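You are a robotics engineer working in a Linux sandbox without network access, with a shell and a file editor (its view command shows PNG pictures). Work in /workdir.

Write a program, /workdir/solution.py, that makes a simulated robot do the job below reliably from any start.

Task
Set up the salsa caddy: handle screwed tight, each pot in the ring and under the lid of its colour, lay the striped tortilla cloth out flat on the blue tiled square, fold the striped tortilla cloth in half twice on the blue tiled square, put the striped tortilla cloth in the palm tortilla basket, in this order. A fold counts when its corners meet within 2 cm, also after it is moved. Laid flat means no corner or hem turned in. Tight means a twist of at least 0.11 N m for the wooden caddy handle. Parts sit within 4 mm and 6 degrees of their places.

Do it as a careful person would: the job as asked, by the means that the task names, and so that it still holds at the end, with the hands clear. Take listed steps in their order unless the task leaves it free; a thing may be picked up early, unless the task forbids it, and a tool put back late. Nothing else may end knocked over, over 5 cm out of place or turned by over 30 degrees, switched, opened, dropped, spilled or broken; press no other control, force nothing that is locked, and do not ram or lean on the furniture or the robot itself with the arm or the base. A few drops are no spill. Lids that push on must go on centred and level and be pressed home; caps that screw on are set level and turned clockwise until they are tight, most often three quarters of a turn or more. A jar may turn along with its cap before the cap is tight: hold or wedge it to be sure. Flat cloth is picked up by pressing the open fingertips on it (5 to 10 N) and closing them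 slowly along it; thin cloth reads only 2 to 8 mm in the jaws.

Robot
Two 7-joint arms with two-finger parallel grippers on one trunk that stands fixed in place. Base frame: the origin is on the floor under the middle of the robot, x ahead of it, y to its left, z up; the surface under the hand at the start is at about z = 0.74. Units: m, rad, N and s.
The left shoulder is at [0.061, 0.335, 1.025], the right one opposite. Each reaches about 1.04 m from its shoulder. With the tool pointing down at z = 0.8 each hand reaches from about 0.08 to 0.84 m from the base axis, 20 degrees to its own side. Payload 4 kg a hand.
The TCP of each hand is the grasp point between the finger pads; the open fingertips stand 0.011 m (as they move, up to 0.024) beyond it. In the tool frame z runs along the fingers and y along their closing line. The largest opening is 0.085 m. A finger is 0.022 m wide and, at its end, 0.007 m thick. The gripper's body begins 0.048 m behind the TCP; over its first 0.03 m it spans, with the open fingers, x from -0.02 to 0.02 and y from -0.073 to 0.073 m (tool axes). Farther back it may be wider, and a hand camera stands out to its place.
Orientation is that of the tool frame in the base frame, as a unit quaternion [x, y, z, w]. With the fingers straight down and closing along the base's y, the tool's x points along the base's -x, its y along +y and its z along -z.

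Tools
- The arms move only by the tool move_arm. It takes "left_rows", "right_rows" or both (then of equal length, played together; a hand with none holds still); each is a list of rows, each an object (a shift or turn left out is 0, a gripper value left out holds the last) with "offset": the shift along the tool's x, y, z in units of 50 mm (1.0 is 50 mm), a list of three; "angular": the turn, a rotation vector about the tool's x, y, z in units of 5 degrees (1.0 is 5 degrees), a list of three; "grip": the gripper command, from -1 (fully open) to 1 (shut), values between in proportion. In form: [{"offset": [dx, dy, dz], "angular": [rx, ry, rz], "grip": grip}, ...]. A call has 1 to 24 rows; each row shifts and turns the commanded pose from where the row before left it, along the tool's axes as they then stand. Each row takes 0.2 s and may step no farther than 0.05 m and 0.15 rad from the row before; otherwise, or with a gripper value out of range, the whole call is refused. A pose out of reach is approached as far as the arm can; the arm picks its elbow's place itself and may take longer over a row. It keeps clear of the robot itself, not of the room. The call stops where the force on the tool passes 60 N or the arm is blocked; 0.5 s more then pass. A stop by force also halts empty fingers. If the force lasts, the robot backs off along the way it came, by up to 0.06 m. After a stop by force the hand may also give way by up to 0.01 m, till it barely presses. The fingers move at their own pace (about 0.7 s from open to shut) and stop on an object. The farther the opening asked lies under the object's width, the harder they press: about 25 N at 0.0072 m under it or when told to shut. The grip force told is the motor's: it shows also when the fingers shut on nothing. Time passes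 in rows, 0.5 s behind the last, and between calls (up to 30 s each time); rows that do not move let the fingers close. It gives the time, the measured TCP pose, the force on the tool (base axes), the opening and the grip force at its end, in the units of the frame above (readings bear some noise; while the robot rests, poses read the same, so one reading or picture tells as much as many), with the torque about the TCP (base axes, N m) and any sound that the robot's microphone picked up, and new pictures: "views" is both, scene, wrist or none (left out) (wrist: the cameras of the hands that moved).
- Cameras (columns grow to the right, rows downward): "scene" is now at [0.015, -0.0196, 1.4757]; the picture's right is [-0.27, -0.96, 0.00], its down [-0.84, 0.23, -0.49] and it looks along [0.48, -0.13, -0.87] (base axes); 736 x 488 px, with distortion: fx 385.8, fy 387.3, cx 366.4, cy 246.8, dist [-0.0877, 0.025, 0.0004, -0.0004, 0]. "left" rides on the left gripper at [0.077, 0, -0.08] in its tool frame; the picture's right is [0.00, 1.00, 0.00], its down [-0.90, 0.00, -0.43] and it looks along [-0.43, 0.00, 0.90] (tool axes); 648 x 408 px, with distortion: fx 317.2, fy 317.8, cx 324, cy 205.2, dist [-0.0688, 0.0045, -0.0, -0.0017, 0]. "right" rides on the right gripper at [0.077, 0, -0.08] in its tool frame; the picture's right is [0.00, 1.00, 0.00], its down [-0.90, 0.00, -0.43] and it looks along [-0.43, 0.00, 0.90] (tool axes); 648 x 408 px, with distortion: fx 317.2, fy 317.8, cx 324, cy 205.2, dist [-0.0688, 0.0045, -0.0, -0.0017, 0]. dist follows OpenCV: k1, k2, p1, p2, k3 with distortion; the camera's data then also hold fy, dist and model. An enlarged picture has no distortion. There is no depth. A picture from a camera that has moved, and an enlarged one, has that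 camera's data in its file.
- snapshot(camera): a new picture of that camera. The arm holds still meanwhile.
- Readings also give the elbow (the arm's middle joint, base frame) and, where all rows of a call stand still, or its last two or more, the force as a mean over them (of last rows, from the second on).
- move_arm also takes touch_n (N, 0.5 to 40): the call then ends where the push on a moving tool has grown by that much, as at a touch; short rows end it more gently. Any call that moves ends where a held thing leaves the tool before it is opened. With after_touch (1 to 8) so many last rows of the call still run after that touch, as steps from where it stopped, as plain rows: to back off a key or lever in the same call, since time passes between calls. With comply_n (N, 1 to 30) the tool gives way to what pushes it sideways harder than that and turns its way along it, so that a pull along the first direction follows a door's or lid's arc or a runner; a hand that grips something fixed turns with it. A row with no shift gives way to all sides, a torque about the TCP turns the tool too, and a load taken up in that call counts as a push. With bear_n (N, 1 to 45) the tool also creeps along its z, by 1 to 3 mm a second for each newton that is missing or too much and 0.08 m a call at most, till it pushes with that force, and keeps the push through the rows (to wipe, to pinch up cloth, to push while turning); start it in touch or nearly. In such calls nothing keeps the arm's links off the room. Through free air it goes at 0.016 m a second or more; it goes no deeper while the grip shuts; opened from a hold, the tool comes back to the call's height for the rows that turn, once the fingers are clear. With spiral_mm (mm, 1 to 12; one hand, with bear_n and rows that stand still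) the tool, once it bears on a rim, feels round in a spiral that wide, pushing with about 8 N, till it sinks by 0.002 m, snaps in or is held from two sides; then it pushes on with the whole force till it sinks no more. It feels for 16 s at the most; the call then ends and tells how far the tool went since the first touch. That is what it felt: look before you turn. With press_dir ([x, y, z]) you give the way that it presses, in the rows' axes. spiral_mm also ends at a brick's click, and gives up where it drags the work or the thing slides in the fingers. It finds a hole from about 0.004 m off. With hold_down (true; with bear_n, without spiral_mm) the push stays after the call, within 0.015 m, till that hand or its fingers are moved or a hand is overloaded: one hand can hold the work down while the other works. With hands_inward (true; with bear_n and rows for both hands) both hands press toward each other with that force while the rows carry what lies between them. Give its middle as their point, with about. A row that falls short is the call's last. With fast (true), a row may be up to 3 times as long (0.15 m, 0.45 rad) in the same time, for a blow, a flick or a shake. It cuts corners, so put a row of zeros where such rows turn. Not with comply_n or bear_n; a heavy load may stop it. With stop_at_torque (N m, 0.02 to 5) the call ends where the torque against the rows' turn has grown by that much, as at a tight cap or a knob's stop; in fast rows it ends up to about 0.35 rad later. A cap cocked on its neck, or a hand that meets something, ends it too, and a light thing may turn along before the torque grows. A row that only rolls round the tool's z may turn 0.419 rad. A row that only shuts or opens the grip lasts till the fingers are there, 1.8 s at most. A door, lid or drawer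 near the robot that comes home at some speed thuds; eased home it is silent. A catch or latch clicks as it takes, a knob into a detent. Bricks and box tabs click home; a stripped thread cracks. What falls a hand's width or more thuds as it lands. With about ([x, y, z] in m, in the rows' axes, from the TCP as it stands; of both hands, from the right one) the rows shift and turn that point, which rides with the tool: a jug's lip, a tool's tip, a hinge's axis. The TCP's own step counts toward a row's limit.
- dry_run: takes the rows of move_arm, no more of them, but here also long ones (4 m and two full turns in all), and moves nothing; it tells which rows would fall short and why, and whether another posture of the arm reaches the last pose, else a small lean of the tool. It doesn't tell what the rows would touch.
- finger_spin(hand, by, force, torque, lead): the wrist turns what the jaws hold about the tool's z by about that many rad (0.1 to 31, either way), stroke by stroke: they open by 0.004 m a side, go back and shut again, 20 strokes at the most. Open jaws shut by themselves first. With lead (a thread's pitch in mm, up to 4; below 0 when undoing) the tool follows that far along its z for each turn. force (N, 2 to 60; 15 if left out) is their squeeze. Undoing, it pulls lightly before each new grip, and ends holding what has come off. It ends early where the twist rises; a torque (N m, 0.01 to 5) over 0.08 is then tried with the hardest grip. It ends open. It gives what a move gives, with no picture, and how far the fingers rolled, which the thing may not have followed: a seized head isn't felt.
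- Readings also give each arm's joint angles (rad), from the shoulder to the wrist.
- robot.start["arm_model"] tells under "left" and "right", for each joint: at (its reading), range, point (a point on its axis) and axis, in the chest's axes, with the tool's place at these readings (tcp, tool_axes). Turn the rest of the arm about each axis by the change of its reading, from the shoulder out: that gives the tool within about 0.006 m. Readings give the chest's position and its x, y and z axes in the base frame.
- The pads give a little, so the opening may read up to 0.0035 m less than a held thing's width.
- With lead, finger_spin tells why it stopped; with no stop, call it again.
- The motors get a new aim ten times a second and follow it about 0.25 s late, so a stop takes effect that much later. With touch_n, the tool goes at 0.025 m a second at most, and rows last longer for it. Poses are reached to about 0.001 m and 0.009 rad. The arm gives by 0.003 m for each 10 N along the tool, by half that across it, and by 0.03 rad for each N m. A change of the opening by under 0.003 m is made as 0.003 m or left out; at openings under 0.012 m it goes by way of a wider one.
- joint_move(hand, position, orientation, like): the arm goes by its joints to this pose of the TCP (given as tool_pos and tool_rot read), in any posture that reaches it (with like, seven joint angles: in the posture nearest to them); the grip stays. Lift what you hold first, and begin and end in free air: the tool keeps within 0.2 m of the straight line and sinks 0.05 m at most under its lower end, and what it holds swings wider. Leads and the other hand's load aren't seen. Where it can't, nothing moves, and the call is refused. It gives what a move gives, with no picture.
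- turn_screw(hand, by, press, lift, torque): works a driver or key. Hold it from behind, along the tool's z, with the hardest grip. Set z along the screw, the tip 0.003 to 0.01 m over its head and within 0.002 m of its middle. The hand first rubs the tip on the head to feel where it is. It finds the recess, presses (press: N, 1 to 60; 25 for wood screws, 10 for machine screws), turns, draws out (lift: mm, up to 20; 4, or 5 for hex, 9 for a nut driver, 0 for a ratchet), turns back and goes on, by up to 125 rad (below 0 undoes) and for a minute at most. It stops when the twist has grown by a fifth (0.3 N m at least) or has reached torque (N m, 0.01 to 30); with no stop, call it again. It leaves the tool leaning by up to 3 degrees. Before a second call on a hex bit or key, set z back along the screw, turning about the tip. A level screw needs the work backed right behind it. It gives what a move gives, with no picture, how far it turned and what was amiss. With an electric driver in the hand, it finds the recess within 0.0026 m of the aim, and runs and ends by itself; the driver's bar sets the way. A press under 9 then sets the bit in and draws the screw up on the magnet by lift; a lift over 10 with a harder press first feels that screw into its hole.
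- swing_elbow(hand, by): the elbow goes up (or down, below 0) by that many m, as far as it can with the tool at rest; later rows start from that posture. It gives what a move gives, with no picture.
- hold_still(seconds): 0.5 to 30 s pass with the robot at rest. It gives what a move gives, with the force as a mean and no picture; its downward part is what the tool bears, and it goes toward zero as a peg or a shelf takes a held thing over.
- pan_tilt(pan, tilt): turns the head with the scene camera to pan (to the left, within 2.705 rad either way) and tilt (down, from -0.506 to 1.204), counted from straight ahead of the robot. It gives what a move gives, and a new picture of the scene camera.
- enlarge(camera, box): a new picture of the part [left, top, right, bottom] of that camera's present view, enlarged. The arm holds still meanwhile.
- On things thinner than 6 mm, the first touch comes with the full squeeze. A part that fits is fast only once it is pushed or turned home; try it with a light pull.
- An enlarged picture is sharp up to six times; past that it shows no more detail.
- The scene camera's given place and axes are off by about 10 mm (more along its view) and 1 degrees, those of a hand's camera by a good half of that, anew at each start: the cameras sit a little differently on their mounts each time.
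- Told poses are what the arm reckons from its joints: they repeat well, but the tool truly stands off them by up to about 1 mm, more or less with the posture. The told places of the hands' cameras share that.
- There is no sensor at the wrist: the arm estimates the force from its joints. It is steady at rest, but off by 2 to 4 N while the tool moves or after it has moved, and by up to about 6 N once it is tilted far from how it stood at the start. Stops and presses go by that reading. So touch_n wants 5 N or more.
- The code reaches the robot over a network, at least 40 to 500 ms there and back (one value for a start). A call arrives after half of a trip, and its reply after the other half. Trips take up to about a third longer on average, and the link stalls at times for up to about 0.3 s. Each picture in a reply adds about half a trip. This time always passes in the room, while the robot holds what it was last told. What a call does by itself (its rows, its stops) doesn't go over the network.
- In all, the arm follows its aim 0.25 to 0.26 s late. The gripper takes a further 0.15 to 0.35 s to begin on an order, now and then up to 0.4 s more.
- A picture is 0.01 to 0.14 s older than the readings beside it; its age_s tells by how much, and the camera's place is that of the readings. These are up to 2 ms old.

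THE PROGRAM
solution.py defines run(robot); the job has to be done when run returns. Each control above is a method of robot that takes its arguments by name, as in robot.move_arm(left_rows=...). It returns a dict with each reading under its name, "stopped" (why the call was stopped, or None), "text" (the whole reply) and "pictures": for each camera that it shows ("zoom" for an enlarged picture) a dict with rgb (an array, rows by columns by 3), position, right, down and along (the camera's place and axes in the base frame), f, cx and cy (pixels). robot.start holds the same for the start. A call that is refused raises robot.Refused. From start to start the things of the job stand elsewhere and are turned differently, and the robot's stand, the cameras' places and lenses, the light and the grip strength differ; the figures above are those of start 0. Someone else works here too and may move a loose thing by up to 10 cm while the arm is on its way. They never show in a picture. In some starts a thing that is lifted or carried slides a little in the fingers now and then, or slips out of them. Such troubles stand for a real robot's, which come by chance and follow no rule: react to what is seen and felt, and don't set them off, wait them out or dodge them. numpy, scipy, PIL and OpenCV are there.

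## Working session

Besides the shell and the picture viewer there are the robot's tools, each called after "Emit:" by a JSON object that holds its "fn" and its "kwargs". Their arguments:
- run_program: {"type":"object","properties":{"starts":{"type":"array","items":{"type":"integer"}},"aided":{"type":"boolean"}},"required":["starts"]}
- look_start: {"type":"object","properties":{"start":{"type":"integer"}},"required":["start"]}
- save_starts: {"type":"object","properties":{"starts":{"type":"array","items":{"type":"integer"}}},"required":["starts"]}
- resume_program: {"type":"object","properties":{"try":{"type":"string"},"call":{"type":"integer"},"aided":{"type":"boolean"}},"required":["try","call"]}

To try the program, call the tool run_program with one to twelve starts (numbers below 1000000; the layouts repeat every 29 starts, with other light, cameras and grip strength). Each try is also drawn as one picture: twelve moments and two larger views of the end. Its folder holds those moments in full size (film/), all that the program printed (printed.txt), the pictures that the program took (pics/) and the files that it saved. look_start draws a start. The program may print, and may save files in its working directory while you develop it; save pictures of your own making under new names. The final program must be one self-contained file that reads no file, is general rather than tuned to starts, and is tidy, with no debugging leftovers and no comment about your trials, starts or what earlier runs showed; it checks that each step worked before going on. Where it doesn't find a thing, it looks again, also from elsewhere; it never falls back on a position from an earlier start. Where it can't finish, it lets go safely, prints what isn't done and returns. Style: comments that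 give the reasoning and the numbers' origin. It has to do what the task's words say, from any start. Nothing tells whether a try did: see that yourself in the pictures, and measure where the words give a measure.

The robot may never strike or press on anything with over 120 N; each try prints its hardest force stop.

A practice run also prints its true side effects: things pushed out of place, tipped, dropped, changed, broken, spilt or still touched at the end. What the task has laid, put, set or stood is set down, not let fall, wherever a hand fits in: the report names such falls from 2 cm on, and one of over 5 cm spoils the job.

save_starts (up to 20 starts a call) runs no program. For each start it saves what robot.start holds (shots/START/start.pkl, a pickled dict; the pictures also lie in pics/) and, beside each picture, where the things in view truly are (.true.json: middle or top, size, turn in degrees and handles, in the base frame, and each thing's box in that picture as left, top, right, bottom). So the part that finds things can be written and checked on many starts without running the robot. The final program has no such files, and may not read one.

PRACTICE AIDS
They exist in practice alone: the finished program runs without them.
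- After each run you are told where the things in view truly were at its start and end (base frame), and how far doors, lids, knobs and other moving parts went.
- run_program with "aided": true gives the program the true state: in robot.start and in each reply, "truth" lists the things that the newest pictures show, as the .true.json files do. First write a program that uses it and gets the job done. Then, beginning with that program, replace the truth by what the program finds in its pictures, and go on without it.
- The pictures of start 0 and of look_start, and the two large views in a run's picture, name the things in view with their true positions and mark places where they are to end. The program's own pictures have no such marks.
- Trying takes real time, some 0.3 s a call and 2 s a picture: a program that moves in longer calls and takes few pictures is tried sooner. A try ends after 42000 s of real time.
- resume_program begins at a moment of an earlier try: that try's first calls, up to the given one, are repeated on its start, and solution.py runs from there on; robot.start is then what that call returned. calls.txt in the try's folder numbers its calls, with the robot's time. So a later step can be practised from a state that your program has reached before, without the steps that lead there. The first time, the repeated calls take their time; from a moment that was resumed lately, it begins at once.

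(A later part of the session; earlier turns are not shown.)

```bash
cd /workdir/dev; cat src/40_caddy.py
```

```text
# ---------------------------------------------------------------- setting up the caddy

# For each kind of part: its width in the jaws, the opening to come down with, and the TCP's height
# over its foot. The pads then cover a pot's upright wall, a lid's knob and the handle's head.
GRASP = {"pot": (0.057, 0.072, 0.040), "lid": (0.016, 0.036, 0.040), "handle": (0.028, 0.05, 0.104)}
# How far over its seat a part may stop and yet have gone in. The handle's bore takes the stud from
# 1.2 mm off and sinks from 14 to 5 mm, where the thread begins; rims stop a pot at 12, a lid at 6 mm.
SUNK = {"handle": 0.009, "pot": 0.003, "lid": 0.003}
TIGHT = 0.16                # N m: the task's 0.11, and more than the reading's noise on top
BRIM_TILT = 0.19            # pots are filled to 5 mm under a brim of 25 mm radius
WRIST_LIMIT = 2.7           # of the last joint's 3.05 rad


def room_for_hand(angle):
    """How far from the mounted handle the tool's axis must stay, by the angle between its yaw and
    the way to the handle: first the hand's flat back faces it, then its knuckles, then its camera."""
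    return np.interp(np.abs(wrap(angle)), [0.5, 1.2, np.pi], [0.062, 0.11, 0.14])


class Caddy:
    """Builds the caddy with the right hand, on whose side all its parts lie."""

    hand = "right"

    def __init__(self, rig, square):
        self.rig, self.square = rig, square
        self.layout, self.lidded = None, set()
        self.held = None        # the part in the jaws, in the tool's frame
        self.brimful = set()    # pots that leaned so far that their contents stand at the brim

    def survey(self):
        """Look over the table right of the square; if that fails, again from higher and wider."""
        close = [(x, y, 0.33) for x, y in ((-0.08, -0.1), (-0.1, -0.3), (-0.08, -0.5), (0.12, -0.44), (0.03, -0.3),
                                           (0.12, -0.16))]
        wide = [(x, y, 0.42) for x, y in ((0.1, 0.0), (-0.1, 0.0), (-0.05, -0.2), (-0.12, -0.4), (-0.05, -0.6),
                                          (0.14, -0.55), (0.16, -0.38), (0.14, -0.22))]
        for stations in (close, wide):
            self.rig.unwind(self.hand)
            views = [self.rig.look_from(self.hand, self.square.world((x, y)), height) for x, y, height in stations]
            try:
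                self.layout = Layout(views, Chart(self.square, (-0.26, 0.34), (-0.68, 0.12), 0.0025), self.lidded)
                return self.layout
            except Trouble:
                if stations is wide:
                    raise

    def look_closer(self, part):
        """Fit a leaning or badly seen part again, from three sides of its own axis."""
        rim, views = part.at(PROFILE[part.kind][0][1]), []
        self.rig.unwind(self.hand)
        for side in OUTWARD[::20]:
            way = unit(part.axis * [0.6, 0.6, 1] + [*0.25 * side, 0])
            x, y, _ = rim + 0.26 * way / way[2]     # nearer than x = 0.29 the arm meets the trunk
            views.append(self.rig.look_from(self.hand, (max(x, 0.29), y), 0.31, lean=swing(UP, way) / 2))
        closer = fit_leaning(views, part.kind, part.colour, rim)
        note("closer", part, closer)
        if closer.support < 0.5:
            raise Trouble(f"the {part} was not made out")
        part.foot, part.axis = closer.foot, closer.axis

    def confirm(self, part):
        """Make sure by a new picture that nobody has moved the part since it was found."""
        again = fit_part([self.rig.snap(self.hand)], part, (0.005, 0.003, 0.002), (0.3, 0.3, *UPRIGHT[2:]))
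        note("stands", part, again.support, dist(again.foot, part.foot))
        if again.support < 0.3 or dist(again.foot, part.foot) > 0.004:
            raise Trouble(f"the {part} is no longer where it was seen")

    def confirm_base(self):
        """The same for the base, whose rings the hand hides: there must be stone just inside its
        edge and none just outside. That holds on 0.8 of it, or on under 0.45 if it is 25 mm off."""
        view = self.rig.snap(self.hand)
        grey = tint(cv2.GaussianBlur(view.rgb, (0, 0), 1.5), "grey")
        inner, outer = (view.project(above(self.layout.stud[:2] + (BASE_RADIUS + margin) * OUTWARD, PLATE))
                        for margin in (-0.006, 0.009))
        clear = view.shows(outer) & (outer[:, 1] < FINGER_OUTLINE[:, 1].min())
        borne_out = clear & (view.at_pixels(inner, grey) > view.at_pixels(outer, grey) + 0.1)
        note("base", borne_out.sum(), clear.sum())
        if borne_out.sum() <= 0.58 * clear.sum():
            raise Trouble("the base is no longer where it was seen")

    def grasp_yaw(self, part, wanted):
        """The yaw that keeps the fingers clearest of the part's neighbours and of the low side of a
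        leaning pot, and the camera clear of the handle; among equally good ones, the nearest to
        the wrist turn that is wanted."""
        def merit(turn):
            closing = toward(middle + turn + np.pi / 2)
            fingers = [part.at(0.03)[:2] + side * (GRASP[part.kind][1] / 2 + 0.008) * closing for side in (-1, 1)]
            room = [dist(finger, place) - radius for finger in fingers
                    for place, radius, top in self.layout.obstacles(part) if TABLE + top > part.at(0.015)[2]]
            to_handle = self.layout.stud - part.at(0.12)
            room.append(np.hypot(*to_handle[:2]) - room_for_hand(middle + turn - heading(to_handle)))
            return ((0 if part.kind == "handle" else min(min(room), 0.03)) - 0.002 * abs(turn - wanted)
                    - 0.03 * abs(closing @ part.axis[:2]) * (part.kind == "pot"))

        middle = np.pi + heading(part.foot - SHOULDER[self.hand])
        return middle + max(np.arange(-2.2, 2.21, 0.1), key=merit)

    def pick(self, part, wanted_turn=0.0):
        """Take a part along its own axis, and right it slowly, so that nothing slops over."""
        rig, hand = self.rig, self.hand
        width, opening, height = GRASP[part.kind]
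        if part.kind != "handle" and (part.tilt > 0.1 or part.support < 0.7):
            self.look_closer(part)
        rig.unwind(hand)
        yaw = self.grasp_yaw(part, wanted_turn)
        lean = swing(UP, part.axis) * (part.tilt > 0.1)     # less than 6 degrees is the fit's noise
        pos, rot = reaching(hand, part.at(height), yaw, lean)
        # Where the hand can't lean as the part does, it must yet come down with the part between its jaws.
        pos += rot[:, 1] * (rot[:, 1] @ (part.at(height - 0.015) - pos))
        near, back = pos - 0.045 * rot[:, 2], unit(part.axis - rot[:, 1] * (rot[:, 1] @ part.axis))
        rig.move(Leg({hand: reaching(hand, above(near, 0.2), yaw)}, opening=OPEN),
                 Leg({hand: within_reach(hand, near, rot)}))
        self.confirm(part)
        rig.move(Leg({hand: None}, opening=opening), Leg({hand: (pos + 0.02 * back, rot)}, 0.06))
        if rig.go(hand, (pos, rot), 0.025, touch_n=8):
            raise Trouble(f"the fingers met something on the way to the {part}")
        rig.move(Leg({hand: None}, opening=(opening, width), rows=3), Leg({hand: None}, opening=0))
        if abs(rig.opening(hand) - width) > 0.005:
            raise Trouble(f"the jaws read {rig.opening(hand):.3f} m, not the width of the {part}")
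        # The pads centre and align the part along their closing line, the tool's y.
        axis = unit(rig.rot(hand).T @ turned(lean) @ UP * [1, 0, 1])
        middle = rig.rot(hand).T @ (part.at(height) - rig.pos(hand)) * [1, 0, 1]
        self.held = Part(part.kind, part.colour, middle - height * axis, axis)
        rig.move(*(Leg({hand: self.holding_at(part.foot + lift * UP, yaw)}, 0.03) for lift in (0.009, 0.02)))
        if part.kind == "pot" and part.tilt > BRIM_TILT:
            self.brimful.add(part.colour)
            if part.colour == "white":      # stiff cream stays heaped till it is tipped 30 degrees back
                back, foot = turned(-0.56 * unit(lean)) @ UP, part.foot + 0.04 * UP
                rig.move(*(Leg({hand: self.holding_at(foot, yaw, axis)}, 0.04, rows=rows)
                           for axis, rows in ((UP, 1), (back, 1), (back, 20), (UP, 1))))

    def held_now(self):
        pos, rot, held = self.rig.pos(self.hand), self.rig.rot(self.hand), self.held
        return Part(held.kind, held.colour, pos + rot @ held.foot, rot @ held.axis)

    def holding_at(self, foot, yaw, axis=UP):
        """The pose that has the held part along an axis, with its foot at this point."""
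        lean = swing(pointing_down(yaw) @ self.held.axis, axis)
        return within_reach(self.hand, foot, pointing_down(yaw, lean), self.held.foot)

    def check_hold(self):
        if abs(self.rig.opening(self.hand) - GRASP[self.held.kind][0]) > 0.008:
            raise Trouble(f"the {self.held} slipped out of the fingers")

    def route(self, part, goal, yaw):
        """Poses that carry the held part to over `goal`: low, but clear of what it crosses,
        and round the mounted handle, which is taller than the fingers are long."""
        hand, stud, start = self.hand, self.layout.stud[:2], self.held_now().foot[:2]
        share = np.linspace(0, 1, 13)
        first = wrist_turn(hand, start, yaw_and_lean(self.rig.rot(hand))[0])
        turns = first + (wrist_turn(hand, goal, yaw) - first) * share
        yaws = turns + np.pi + np.linspace(*(heading(end[:2] - SHOULDER[hand][:2]) for end in (start, goal)), len(share))
        points = np.linspace(start, goal[:2], len(share))
        if part.kind != "handle":
            bearings = heading(start - stud) + wrap(heading(goal[:2] - stud) - heading(start - stud)) * share
            radii = np.maximum(np.linspace(dist(start, stud), dist(goal, stud), len(share)),
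                               room_for_hand(yaws - bearings - np.pi) + 0.004)
            points[1:-1] = (stud + radii[:, None] * toward(bearings).T)[1:-1]
        clear = 0.03 if part.kind == "handle" else 0.015        # the handle's head may slide 0.02 m in the jaws
        heights = [max([BOARD] + [top for place, radius, top in self.layout.obstacles(part)
                                  if dist(point, place) < radius + 0.055]) + clear for point in points]
        heights = ndimage.maximum_filter1d(heights, 3)
        heights = np.minimum(np.maximum.accumulate(heights), np.maximum.accumulate(heights[::-1])[::-1])
        return [self.holding_at(above(point, height), angle) for point, height, angle in zip(points, heights, yaws)]

    def follow(self, poses):
        speeds = 0.03 + 0.07 * np.sin(np.linspace(0, np.pi, len(poses)))      # no jolt at either end
        self.rig.move(*(Leg({self.hand: pose}, speed) for pose, speed in zip(poses, speeds)))

    def lower(self, foot, yaw):
        """Lower the held part till it touches; returns how far over `foot` its own foot stopped."""
        self.rig.go(self.hand, self.holding_at(foot - 0.006 * UP, yaw), 0.015, touch_n=6)
        return self.held_now().foot[2] - foot[2]

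    def release(self, kind):
        self.rig.go(self.hand, opening=GRASP[kind][1])
        self.held = None
        pos, rot = self.rig.shifted(self.hand, 0.035 * UP)
        self.rig.move(Leg({self.hand: within_reach(self.hand, pos, rot)}, 0.06),
                      Leg({self.hand: reaching(self.hand, above(pos, 0.2), yaw_and_lean(rot)[0])}, 0.15))

    def bring(self, part, goal, yaw):
        """Carry a part to `goal` and set it in. If that fails, as when it has slid in the fingers,
        put it back."""
        way = []
        try:
            self.pick(part, wrist_turn(self.hand, goal, yaw))
            way = self.route(part, goal, yaw)
            self.follow(way)
            self.check_hold()
            self.confirm_base()
            self.set_in(goal, yaw)
        except Trouble:
            if way and self.rig.opening(self.hand) > GRASP[part.kind][0] - 0.008:
                self.follow(way[::-1])
                self.lower(above(part.foot, 0), yaw_and_lean(way[0][1])[0])
            raise
        finally:
            self.release(part.kind)

    def cover_brimful(self, foot, yaw):
        """Like lower, for the lid of a brimful pot. Stiff cream squirts out under a lid that is
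        pressed, so that one is only entered and left to settle. Thin salsa wells out round a plug
        that creeps in, so those are shut in one short stroke."""
        if self.held.colour == "white":
            self.rig.go(self.hand, self.holding_at(foot + 0.002 * UP, yaw), 0.008)
            return 0.0
        self.rig.go(self.hand, self.holding_at(foot - 0.0045 * UP, yaw), 0.125)
        return self.held_now().foot[2] - foot[2]

    def set_in(self, goal, yaw):
        """Set the held part in at the aim or, if it lands on an edge there, on circles round it."""
        kind = self.held.kind
        put = self.cover_brimful if kind == "lid" and self.held.colour in self.brimful else self.lower
        for offset in [(0, 0), *0.0018 * OUTWARD[::10], *0.0033 * OUTWARD[::5]][:None if kind == "handle" else 7]:
            aim = goal + [*offset, 0]
            if self.rig.go(self.hand, self.holding_at(aim + 0.018 * UP, yaw), 0.025, touch_n=8):
                raise Trouble(f"the {self.held} touched too early")
            gap = put(aim, yaw)
            note("seat", self.held, offset, gap)
            if gap < SUNK[kind]:
                return
            if gap > 0.017:     # no edge is that high
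                raise Trouble(f"the {self.held} touched too early")
            self.rig.go(self.hand, self.rig.shifted(self.hand, 0.013 * UP))
            self.check_hold()
        raise Trouble(f"the {self.held} did not go into its seat")

    def tighten(self):
        """Spin the handle down its five turns of 1.25 mm thread, and prove the twist."""
        rig, hand = self.rig, self.hand
        _, opening, height = GRASP["handle"]
        pos = self.layout.handle.at(height)
        yaw = np.pi + heading(pos - SHOULDER[hand])
        rig.unwind(hand)
        rig.move(Leg({hand: reaching(hand, above(pos, 0.2), yaw)}, opening=OPEN),
                 Leg({hand: reaching(hand, pos + 0.045 * UP, yaw)}))
        try:
            self.confirm_base()
            rig.go(hand, reaching(hand, pos, yaw), 0.06, opening)
            for _ in range(6):      # a call turns about 15 rad at most
                if rig.call("finger_spin", hand=hand, by=15, force=20, torque=0.16, lead=1.25)["stopped"]:
                    if any(self.twist(angle) > TIGHT for angle in (0.03, 0.06, 0.12)):
                        return self.make_room()
            raise Trouble("the handle did not get tight")
        finally:
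            self.release("handle")

    def twist(self, angle):
        """The torque with which the handle resists a small further turn. The reading drifts while
        the arm moves, so it is taken at rest, against the reading once the jaws have let go."""
        rig, hand = self.rig, self.hand
        rig.go(hand, opening=0)
        rig.go(hand, (rig.pos(hand), turned(-angle * UP) @ rig.rot(hand)), rows=4)
        twisting = rig.state[f"{hand}_moment"][2]
        rig.go(hand, opening=GRASP["handle"][1])
        note("twist", angle, twisting - rig.state[f"{hand}_moment"][2])
        return twisting - rig.state[f"{hand}_moment"][2]

    def make_room(self):
        """If the base crowds the square, or its far ring is beyond an upright hand's reach, lift it
        aside by its handle, by less than the 5 cm allowed."""
        rig, hand, layout = self.rig, self.hand, self.layout

        def lack(shift):
            crowding = self.square.local(layout.stud + shift)[1] + BASE_RADIUS + SQUARE / 2 + 0.03
            beyond = max(dist(ring + shift, SHOULDER[hand]) for ring in layout.rings.values()) - 0.705
            blocked = any(dist(layout.stud + shift, part.foot) < BASE_RADIUS + RIM + 0.01
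                          for part in layout.loose.values())
            return max(crowding, 0) + 2 * max(beyond, 0) + (0.1 + 10 * blocked) * np.linalg.norm(shift)

        shift = min((np.append(length * way, 0) for length in (0, 0.022, 0.033, 0.044) for way in OUTWARD), key=lack)
        if lack(0 * shift) - lack(shift) > 0.01:
            rig.go(hand, opening=0)
            rig.move(*(Leg({hand: rig.shifted(hand, step)}, 0.025) for step in (0.012 * UP, shift + 0.012 * UP, shift)))

    def mount_handle(self):
        if not self.survey().handle_on:
            stud = self.layout.stud
            self.bring(self.layout.handle, stud, np.pi + heading(stud - SHOULDER[self.hand]))
            if not self.survey().handle_on:
                raise Trouble("the handle does not stand on the stud")
        self.tighten()
        self.layout = None

    def order(self):
        """The colours in the order of work. Pots that lean on the board's edge come last, when the
        others are safely shut; among them the steepest, which is nearest to running over, is first."""
        layout = self.survey()
        tilts = {colour: layout.loose.get(("pot", colour), layout.tops[colour]).tilt for colour in COLOURS}
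        return sorted(COLOURS, key=lambda colour: (tilts[colour] > BRIM_TILT, -tilts[colour]))

    def place(self, kind, colour):
        """One pot or lid; the survey that checks it also serves the next part."""
        layout = self.layout or self.survey()
        try:
            if (kind, colour) in layout.loose:
                goal = above(layout.rings[colour], SEAT[kind])
                # The hand's flat back goes toward the handle, as far as the wrist's range allows.
                yaw = heading(layout.stud - goal)
                turn = wrist_turn(self.hand, goal, yaw)
                self.bring(layout.loose[kind, colour], goal, yaw - turn + np.clip(turn, -WRIST_LIMIT, WRIST_LIMIT))
                if kind == "lid":
                    self.lidded.add(colour)
                if (kind, colour) in self.survey().loose:
                    raise Trouble(f"the {colour} {kind} is not seen in its place")
        except Trouble:
            self.layout = None
            raise
```

```bash
cd /workdir/dev; cat src/50_sheet.py src/55_grip.py
```

```text
# ---------------------------------------------------------------- seeing the cloth

CLOTH = 0.295               # side of the cloth, measured as it lies flat
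STRIPE_PITCH = CLOTH / 5
BASKET = 0.21               # outer side of the basket, whose corners are rounded by 0.03
BASKET_HEIGHT = 0.04
INSET = 0.032               # from a corner along the hem to a pinch: 2 cm of cloth stay beside the fingers


def fabric(rgb):
    """Masks of what has the cloth's colours, and of its magenta stripes alone. Ratios of the
    colours are used, since shadows leave them much as they are."""
    red, green, blue = np.log(np.moveaxis(cv2.GaussianBlur(rgb, (0, 0), 0.8), -1, 0) + 0.02)
    warmth, pink = red - blue, (red + blue) / 2 - green     # warmth: tiles under -0.2, cloth 0.15, wood 0.58
    striped = (pink > 0.08) & (warmth > 0.12) & (blue > green - 0.05) & (blue - green > 0.6 * pink - 0.15)
    return striped | ((warmth > -0.06) & (warmth < 0.35) & (np.abs(pink) < 0.1)), striped & (pink > 0.35)


def fabric_on_weave(rgb):
    """The same on a chart of the basket, which tints the cloth. The weave has far less blue than the
    cloth in any light; Otsu's threshold parts the two."""
    stripes = fabric(rgb)[1]
    red, _, blue = np.moveaxis(cv2.GaussianBlur(rgb, (0, 0), 0.8), -1, 0)
    share = np.uint8(255 * blue / (red + blue + 0.01))
    least, _ = cv2.threshold(share[~grown(stripes, 2)], 0, 1, cv2.THRESH_OTSU)
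    return grown(stripes, 1) | (share > least), stripes


def ramp(value, bad, good):
    """A mark that goes from 0 at `bad` to 1 at `good`."""
    return np.clip((value - bad) / (good - bad), 0, 1)


class Block:
    """Something that stands on the table: a box with rounded corners, or a cylinder.
    Of a hollow one only the wall is in the way."""

    def __init__(self, frame, width, radius, height, hollow=False):
        self.frame, self.radius, self.height, self.hollow = frame, radius, height, hollow
        self.straight = width / 2 - radius

    def outside(self, points):
        """How far points lie outside its outline; below 0 within."""
        past = np.abs(self.frame.local(points)) - self.straight
        return np.linalg.norm(np.maximum(past, 0), axis=-1) + np.minimum(past.max(axis=-1), 0) - self.radius

    def clearance(self, balls):
        """The least gap to any of the balls (x, y, z, radius)."""
        beside = np.abs(self.outside(balls)) if self.hollow else np.maximum(self.outside(balls), 0)
        return np.min(np.hypot(beside, np.maximum(balls[:, 2] - TABLE - self.height, 0)) - balls[:, 3])

    def silhouette(self, view, chart, height):
        """1 where it covers a chart that is drawn at that height."""
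        rim = self.frame.world(np.sign(OUTWARD) * self.straight + OUTWARD * self.radius)
        rays = np.concatenate([above(rim, 0.005), above(rim, self.height)]) - view.pos
        points = view.pos + rays * (TABLE + height - view.pos[2]) / rays[:, 2:]
        hull = cv2.convexHull(np.int32(chart.index(points)[:, ::-1] * 16))
        return cv2.fillConvexPoly(np.zeros(chart.xy.shape[:2], np.float32), hull, 1, shift=4)


def basket_at(frame):
    return Block(frame, BASKET, 0.03, BASKET_HEIGHT, hollow=True)


def find_basket(view, near):
    """The basket within 0.13 m of `near`: its opening, as a step up in yellow, is matched at every turn."""
    chart, small = (Chart(Frame(near), (-half, half), (-half, half), 0.002) for half in (0.289, 0.159))
    red, green, blue = np.log(np.moveaxis(cv2.GaussianBlur(view.draw(chart, BASKET_HEIGHT)[0], (0, 0), 1), -1, 0) + 0.01)
    yellow = np.clip(2 * green - red - blue, 0.12, 0.45)        # wood 0.1 to 0.25, the weave 0.3 and more
    found = []
    for yaw in np.radians(np.arange(-44, 46, 2)):
        basket = basket_at(Frame(near, yaw))
        # The outer walls count for neither side, since they take on the colour of what they face.
        within, around = (area * (1 - cv2.GaussianBlur(area, (0, 0), 4)) for area in
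                          (np.float32(basket.outside(small.xy) < -0.004), 1 - basket.silhouette(view, small, BASKET_HEIGHT)))
        _, best, _, place = cv2.minMaxLoc(cv2.matchTemplate(yellow, within / within.sum() - around / around.sum(), cv2.TM_CCORR))
        found.append((best, Frame(chart.point(place[::-1]) - small.origin, yaw)))
    contrast, frame = max(found, key=lambda entry: entry[0])
    note("basket", contrast, frame.centre, frame.yaw)
    return basket_at(frame) if contrast > 0.08 else None


def find_board(view, square):
    """The purple prep board right of the square, in a list that is empty if it is not seen."""
    chart = Chart(square, (-0.22, 0.1), (-0.5, -0.1), 0.002)
    rgb, seen = view.draw(chart, BOARD)
    red, green, blue = np.moveaxis(cv2.GaussianBlur(rgb, (0, 0), 1), -1, 0)
    purple = main_blob(opened(seen & (np.minimum(red, blue) > 1.07 * green), 6))
    return [Block(*bounding_box(chart.xy[purple]), 0, BOARD)] if purple.any() else []


def find_stripes(view, chart, height):
    """Points of the largest cluster of the cloth's stripes. Nothing else in the room is magenta,
    whereas the floor beyond the table's edge has much the cloth's hue."""
    rgb, seen = view.draw(chart, height)
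    stripes = opened(fabric(rgb)[1] & seen, 1)
    points = chart.xy[stripes & main_blob(grown(stripes, round(0.04 / chart.cell)), stripes)]
    return points if len(points) * chart.cell ** 2 > 3e-4 else None


class Tip:
    """A corner of the cloth's outline, with the directions of the two edges that leave it."""

    def __init__(self, sheet, index):
        self.index, self.point = index, sheet.along(index)
        self.edges = unit([sheet.along(index + 45 * way) - sheet.along(index + 6 * way) for way in (1, -1)])
        self.inward = unit(self.edges.sum(axis=0))
        self.angle = np.arccos(np.clip(self.edges[0] @ self.edges[1], -1, 1))
        # A true corner of the cloth is square, and has one stripe, which runs along one of its edges.
        # That stripe is 11 mm wide, and begins 18 mm from one hem and 30 mm from the opposite one.
        steps = np.arange(0.006, 0.056, 0.002)
        patch = self.point + steps[:, None, None] * self.edges[0] + steps[:, None] * self.edges[1]
        stripes = sheet.chart.read(sheet.stripes, patch)
        band = (steps > 0.013) & (steps < 0.047)
        match = max(ndimage.maximum_filter1d(side[band], 5, axis=0).mean(axis=1).max() - 4 * side[~band].mean()
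                    for side in (stripes, stripes.T))
        self.true = ramp(match, 0.4, 0.9) * ramp(abs(self.angle - np.pi / 2), 0.65, 0.25)


class Sheet:
    """The cloth as one view shows it on a chart. What the `hidden` blocks cover is left out,
    since the caddy's stone and its white pot have the cloth's hue."""

    def __init__(self, view, chart, hidden=(), height=0.003, masks=fabric):
        self.chart = chart
        rgb, seen = view.draw(chart, height)
        for block in hidden:
            seen &= block.silhouette(view, chart, height) == 0
        mask, stripes = masks(rgb)
        mask = main_blob(opened(closed(mask & seen, 1), round(0.004 / chart.cell)), stripes)
        self.mask = ndimage.binary_fill_holes(mask)
        self.stripes = stripes & self.mask
        if self.stripes.sum() * chart.cell ** 2 < 2e-4:
            raise Trouble("the cloth was not seen")
        self.open = self.mask.sum() * (chart.cell / CLOTH) ** 2     # the share of it that lies open
        self.centre = chart.xy[self.mask].mean(axis=0)
        self.depth = ndimage.distance_transform_edt(self.mask) * chart.cell
        edge = ndimage.gaussian_filter1d(chart.point(outline(self.mask)), 1.5, axis=0, mode="wrap")
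        length = np.concatenate([[0], np.cumsum(np.linalg.norm(np.diff(edge, axis=0), axis=1))])
        self.edge = np.stack([np.interp(np.arange(0, length[-1], 0.001), length, values) for values in edge.T], axis=1)

    def along(self, millimetres):
        """Points of the outline, which runs anticlockwise."""
        return self.edge[millimetres % len(self.edge)]

    def tips(self):
        ahead, behind = (np.roll(self.edge, shift, axis=0) - self.edge for shift in (-25, 25))
        angle = np.angle((behind @ [1, 1j]) / (ahead @ [1, 1j])) % (2 * np.pi)
        sharpest = (angle == ndimage.minimum_filter1d(angle, 45, mode="wrap")) & (angle < 2.65)
        return [Tip(self, index) for index in np.flatnonzero(sharpest)]

    def hem(self):
        """How much each point of the outline looks like a hem: stripes run along a hem or square
        to it, while a chance fold cuts them at any angle. Angles times four make the two alike."""
        down, across = np.gradient(cv2.GaussianBlur(np.float32(self.stripes), (0, 0), 1.5))
        slope = (down + 1j * across) * np.exp(1j * self.chart.frame.yaw) * (self.depth > 0.006)
        grain, weight = (ndimage.gaussian_filter(layer, 0.015 / self.chart.cell)
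                         for layer in (slope ** 4, np.abs(slope) ** 4))
        grain /= weight + 1e-7
        tangent = unit(np.roll(self.edge, -12, axis=0) - np.roll(self.edge, 12, axis=0)) @ [1, 1j]
        rows, cols = np.round(self.chart.index(self.edge)).astype(int).T
        return np.real(grain[rows, cols] / tangent ** 4)

    def corners(self):
        """Where straight lines fitted to four sides meet: far left, near left, near right, far right."""
        frame, size = bounding_box(self.edge, self.chart.frame.yaw)
        local = frame.local(self.edge)
        side = np.argmin(np.hstack([size / 2 - local, size / 2 + local]), axis=1)
        lines = []
        for number in range(4):
            dx, dy, x, y = cv2.fitLine(np.float32(self.edge[side == number] * 1000), cv2.DIST_L1, 0, 0.01, 0.001)[:, 0]
            lines.append(np.cross([x / 1000, y / 1000, 1], [dx, dy, 0]))
        meets = np.cross(lines, np.roll(lines, -1, axis=0))
        return meets[:, :2] / (meets[:, 2:] + 1e-9)

    @property
    def sides(self):
        """Lengths of the left, near, right and far side."""
        return np.linalg.norm(self.corners - np.roll(self.corners, -1, axis=0), axis=1)

    def ends(self):
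        """The points of the outline that lie nearest to the corners."""
        return self.edge[np.linalg.norm(self.corners[:, None] - self.edge, axis=-1).argmin(axis=1)]

    @property
    def blunt(self):
        """How far the outline stays short of each corner: 0.004 at a whole one, more at one turned in."""
        return np.linalg.norm(self.corners - self.ends, axis=1)

    @property
    def straight(self):
        """How well the stripes keep to straight lines at their true spacing: 0.94 if they do, less
        by 0.08 if they stray by 4 mm."""
        across = toward(np.radians(np.arange(0, 180, 0.5)))
        return np.abs(np.exp(2j * np.pi / STRIPE_PITCH * self.chart.xy[self.stripes] @ across).mean(axis=0)).max()

    def pinch_place(self, tip, along, inset):
        """The place nearest to a tip at which jaws that close across `along` stand well within the
        outline. A hem that gets into the jaws is squeezed into a lasting curl."""
        near, inset = tip.point, inset + 0.006 * (1 - tip.true)
        cells = self.chart.xy[self.mask & (np.linalg.norm(self.chart.xy - near, axis=-1) < 0.075)]
        margins = Frame((0, 0), heading(along)).world([(x, y) for x in (-0.011, 0.011) for y in (-0.03, 0.03)]
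                                                      + [(-inset, 0), (inset, 0)])
        outside = (1 - self.chart.read(self.mask, cells[:, None] + margins)).sum(axis=1)
        return cells[np.argmin(np.linalg.norm(cells - near, axis=1) + 0.02 * outside)]

    def handholds(self, inset):
        """Pairs of places to hang the cloth up by, each with a mark and the direction in which the
        rest of the cloth lies. Best is a whole hem with its two corners. Hung by part of a hem, the
        cloth comes down with the next hem in the open, and two corners are neighbours two times in three."""
        for first, second in itertools.permutations(self.tips, 2):
            length = (second.index - first.index) % len(self.edge)
            chord = dist(first.point, second.point)
            if not 0.115 < chord < 1.1 * CLOTH:
                continue
            hem = ramp(np.roll(self.hem, -first.index)[12:length - 12].mean(), 0.0, 0.75)
            hem *= ramp(chord * 1000 / length, 0.8, 0.94)
            mark = max(hem, 0.3) * min(chord / CLOTH, 1) + 0.25 * (first.true + second.true)
            along = second.point - first.point
            if hem > 0.3 or first.index < second.index:
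                places = [self.pinch_place(tip, along, inset) for tip in (first, second)]
                yield mark, places, toward(heading(along) + np.pi / 2) if hem > 0.3 else unit(self.centre - np.mean(places, axis=0))


# ---------------------------------------------------------------- holding the cloth

PINCH = 0.04                # opening from which flat cloth buckles up surely, in a ridge 2 cm high
HELD = 0.0009               # shut jaws read 0, or 0.0015 and more with cloth in them
DOUBLE = 0.0022             # a ridge of one layer reads 0.0015 to 0.0021, one of two layers more
CROSSED = 1.7               # the line between the hands can't turn farther: the forearms would meet
# A hand as balls (x, y, z, radius) in its tool frame, measured in pictures: fingers and their
# links, the camera and its bracket, the box opposite to that, the body and the wrist.
HAND_SHAPE = np.array([(0, 0.02, 0.008, 0.014), (0, -0.02, 0.008, 0.014), (0, 0.035, -0.025, 0.018),
                       (0, -0.035, -0.025, 0.018), (0, 0.045, -0.06, 0.025), (0, -0.045, -0.06, 0.025),
                       (0.08, 0, -0.088, 0.024), (0.06, 0, -0.125, 0.025), (-0.042, 0, -0.085, 0.026),
                       (0, 0, -0.1, 0.045), (0, 0, -0.16, 0.05), (0, 0, -0.23, 0.06), (0, 0, -0.31, 0.07)])


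def hand_balls(hand, pose):
    """The hand's balls in the base frame, and one more for the forearm, on its way to the shoulder."""
    balls = np.column_stack([pose[0] + HAND_SHAPE[:, :3] @ pose[1].T, HAND_SHAPE[:, 3]])
    return np.vstack([balls, balls[-1] + [*0.11 * unit(SHOULDER[hand][:2] - balls[-1, :2]), 0, -0.02]])


def tips_at(hand, xy, height, yaw, lean=(0, 0, 0)):
    """The pose that has the fingertips at this place; on the table, level with each other if it can be."""
    arguments = hand, above(xy, height), pointing_down(yaw, lean), (0, 0, fingertips(PINCH / 2))
    pose = within_reach(*arguments, level_jaws=height < 0.03 and abs(arguments[2][2, 1]) < 0.01)
    return pose if pose[1][2, 2] < -np.cos(0.62) else within_reach(*arguments)


def room(hand, pose, blocks):
    """The hand's gap to the blocks. A lean that lifts a fingertip off the table counts as no room."""
    gap = min(block.clearance(hand_balls(hand, pose)) for block in blocks)
    return min(gap, 0.2 - abs(pose[1][2, 1])) if (pose[0] + fingertips(0) * pose[1][:, 2])[2] < TABLE + 0.0075 else gap


def press(rig, hands, force):
    """Bear on the table with the fingertips; the push takes a second or two to build up."""
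    for _ in range(5):
        rig.move(Leg(dict.fromkeys(hands), rows=4), bear_n=force)
        if min(rig.force(hand)[2] for hand in hands) > force - 2:
            return


def level_with(rig, poses):
    """The poses, at the height at which the hands now bear on the table."""
    return {hand: (np.append(pos[:2], rig.pos(hand)[2]), rot) for hand, (pos, rot) in poses.items()}


def pinch(rig, goals, force=7, layered=False):
    """Press on the cloth and close slowly along it, while the hands slide to their goals. For the
    last 0.012 m the press is eased, or the cloth would climb up outside the fingers and keep a kink;
    not so if it is `layered`, since the lower layers would slide out. The jaws shut in two steps:
    they give their full squeeze only to what they meet within 0.006 m. Returns whether every hand has got some."""
    hands = list(goals)
    press(rig, hands, force)
    goals = level_with(rig, goals)
    for _ in range(3):
        with contextlib.suppress(Slipped):      # a heap that gives way between the fingers is reported so too
            width = max(rig.opening(hand) for hand in hands)
            gather = Leg(goals, opening=(width, 0.012), rows=max(1, (width - 0.012) / 0.0041))
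            if layered:
                rig.move(gather, Leg(goals, opening=0.005, rows=3), Leg(goals, opening=0, rows=4), bear_n=force)
            else:
                rig.move(gather, bear_n=force)
                rig.move(*(Leg({hand: rig.shifted(hand, rise * UP) for hand in hands}, opening=opening, rows=rows)
                           for rise, opening, rows in ((0.0025, None, 1), (0.0035, 0.005, 3), (0.005, 0, 4))))
            break
    note("pinch", [rig.opening(hand) for hand in hands], [rig.state[hand + "_finger_force"] for hand in hands])
    return min(rig.opening(hand) for hand in hands) > HELD


def check_hold(rig, hands):
    if min(rig.opening(hand) for hand in hands) < HELD:
        raise Slipped("the cloth slipped out of the fingers")


def station(left, right, height=0.004):
    """Where two hands stand together: x and y of their middle, the direction that has the left hand
    on its left, their distance, the height of their fingertips, and how far they lean ahead."""
    return np.array([*(left + right) / 2, wrap(heading(left - right) - np.pi / 2), dist(left, right), height, 0])


def altered(place, span=None, height=None):
    return np.array([*place[:3], place[3] if span is None else span, place[4] if height is None else height, place[5]])


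def stations(frame, span, path):
    """The stations of a path that is given as (x in the frame, height) or (x, height, lean)."""
    return [np.array([*frame.world((x, 0)), frame.yaw, span, height, sum(lean)]) for x, height, *lean in path]


class Pair:
    """Both hands moving as one, their jaws closing across the line between them. Each has its
    camera on the outside or (flipped) on the inside, as suits the stations on its `route` best."""

    def __init__(self, rig, blocks, route):
        self.rig, self.blocks, self.place = rig, blocks, route[0]
        options = []
        for self.flips in itertools.product((0, np.pi), repeat=2):
            gaps, poses = zip(*map(self.stand, route))
            turns = np.unwrap([[wrist_turn(hand, pos, yaw_and_lean(rot)[0]) for hand, (pos, rot) in both.items()]
                               for both in poses], axis=0)
            options.append((min(*gaps, 0.05 * (3.15 - np.abs(turns).max())) - 1e-4 * sum(self.flips), self.flips))
        self.margin, self.flips = max(options)

    def stand(self, place):
        """The least gap and the hands' poses at a station. The hands lean about their closing
        lines, no more than keeps them 0.015 m off each other and off what stands about."""
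        frame, leans = Frame(place[:2], place[2]), np.arange(-0.45, 0.46, 0.05)
        yaws = place[2] + np.add(self.flips, (-np.pi / 2, np.pi / 2))
        poses = [[tips_at(hand, frame.world((0, SIDE[hand] * place[3] / 2)), place[4], yaw,
                          lean * pointing_down(yaw)[:, 1] + place[5] * np.append(frame.axes[1], 0))
                  for lean in leans] for hand, yaw in zip(HANDS, yaws)]
        left, right = (np.array([hand_balls(hand, pose) for pose in side]) for hand, side in zip(HANDS, poses))
        left, right = left[:, None, :, None], right[None, :, None, :]
        between = (np.linalg.norm(left[..., :3] - right[..., :3], axis=-1) - left[..., 3] - right[..., 3]).min(axis=(2, 3))
        free = np.minimum.outer(*([room(hand, pose, self.blocks) for pose in side] for hand, side in zip(HANDS, poses)))
        gaps, slant = np.minimum(np.minimum(between, free), 0.015), np.add.outer(leans ** 2, leans ** 2)
        best = np.unravel_index(np.argmax(gaps - 0.04 * slant), gaps.shape)
        return gaps[best] - 0.01 * slant[best], {hand: side[number] for hand, side, number in zip(HANDS, poses, best)}

    def glide(self, route, speed=0.13, opening=None, **options):
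        legs = []
        for place in route:
            steps = np.linspace(self.place, place, 2 + int(abs(place[2] - self.place[2]) / 0.24))[1:]
            legs += [Leg(self.stand(step)[1], speed if self.place[4] > 0.055 else speed / 2, opening) for step in steps]
            self.place = place
        return self.rig.move(*legs, **options)

    def come_down(self, opening=PINCH):
        """The hands turn while they are well apart, and above the caddy's handle (0.142 m)."""
        note("pair", self.place, self.flips, self.margin)
        if self.margin < 0:
            raise Trouble("there is no room for the hands at the cloth")
        self.glide([altered(self.place, max(self.place[3], 0.26), 0.19), altered(self.place, height=0.16),
                    altered(self.place, height=0.026),
                    altered(self.place, height=0.004 + fingertips(opening) - fingertips(PINCH))], 0.2, opening)

    def lift(self, height, then):
        self.glide([altered(self.place, height=height), then])
        self.rig.move(Leg(dict.fromkeys(HANDS), rows=3))        # lets the cloth stop swinging
        note("lifted", [self.rig.opening(hand) for hand in HANDS])
        check_hold(self.rig, HANDS)

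    def pinch(self, place, **how):
        self.place = place
        return pinch(self.rig, self.stand(place)[1], **how)

    def slide(self, place, force, **jaws):
        """Move with the fingertips pressed on: they grip the cloth better than the table does."""
        press(self.rig, HANDS, force)
        self.place = place
        self.rig.move(Leg(level_with(self.rig, self.stand(place)[1]), 0.04, **jaws), bear_n=force)

    def smooth_out(self, place, opening=PINCH):
        """Opening the jaws on the table draws the pinched ridge out flat."""
        with contextlib.suppress(Slipped):      # the ridge is meant to leave them
            self.slide(place, 8, opening=(0.004, opening), rows=8)
        self.leave()

    def let_go(self, opening):
        self.rig.move(Leg(dict.fromkeys(HANDS), opening=opening, rows=4))
        self.leave()

    def leave(self):
        """The jaws open on the way up, so that no crease stays wedged between them."""
        for place, opening in ((altered(self.place, height=0.025), None), (altered(self.place, height=0.16), PINCH),
                               (altered(self.place, max(self.place[3], 0.26), 0.2), None)):
            try:
                self.glide([place], 0.2, opening)
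            except Slipped:     # open fingers that come off the cloth can be reported so too
                self.glide([place], 0.2, opening)
```

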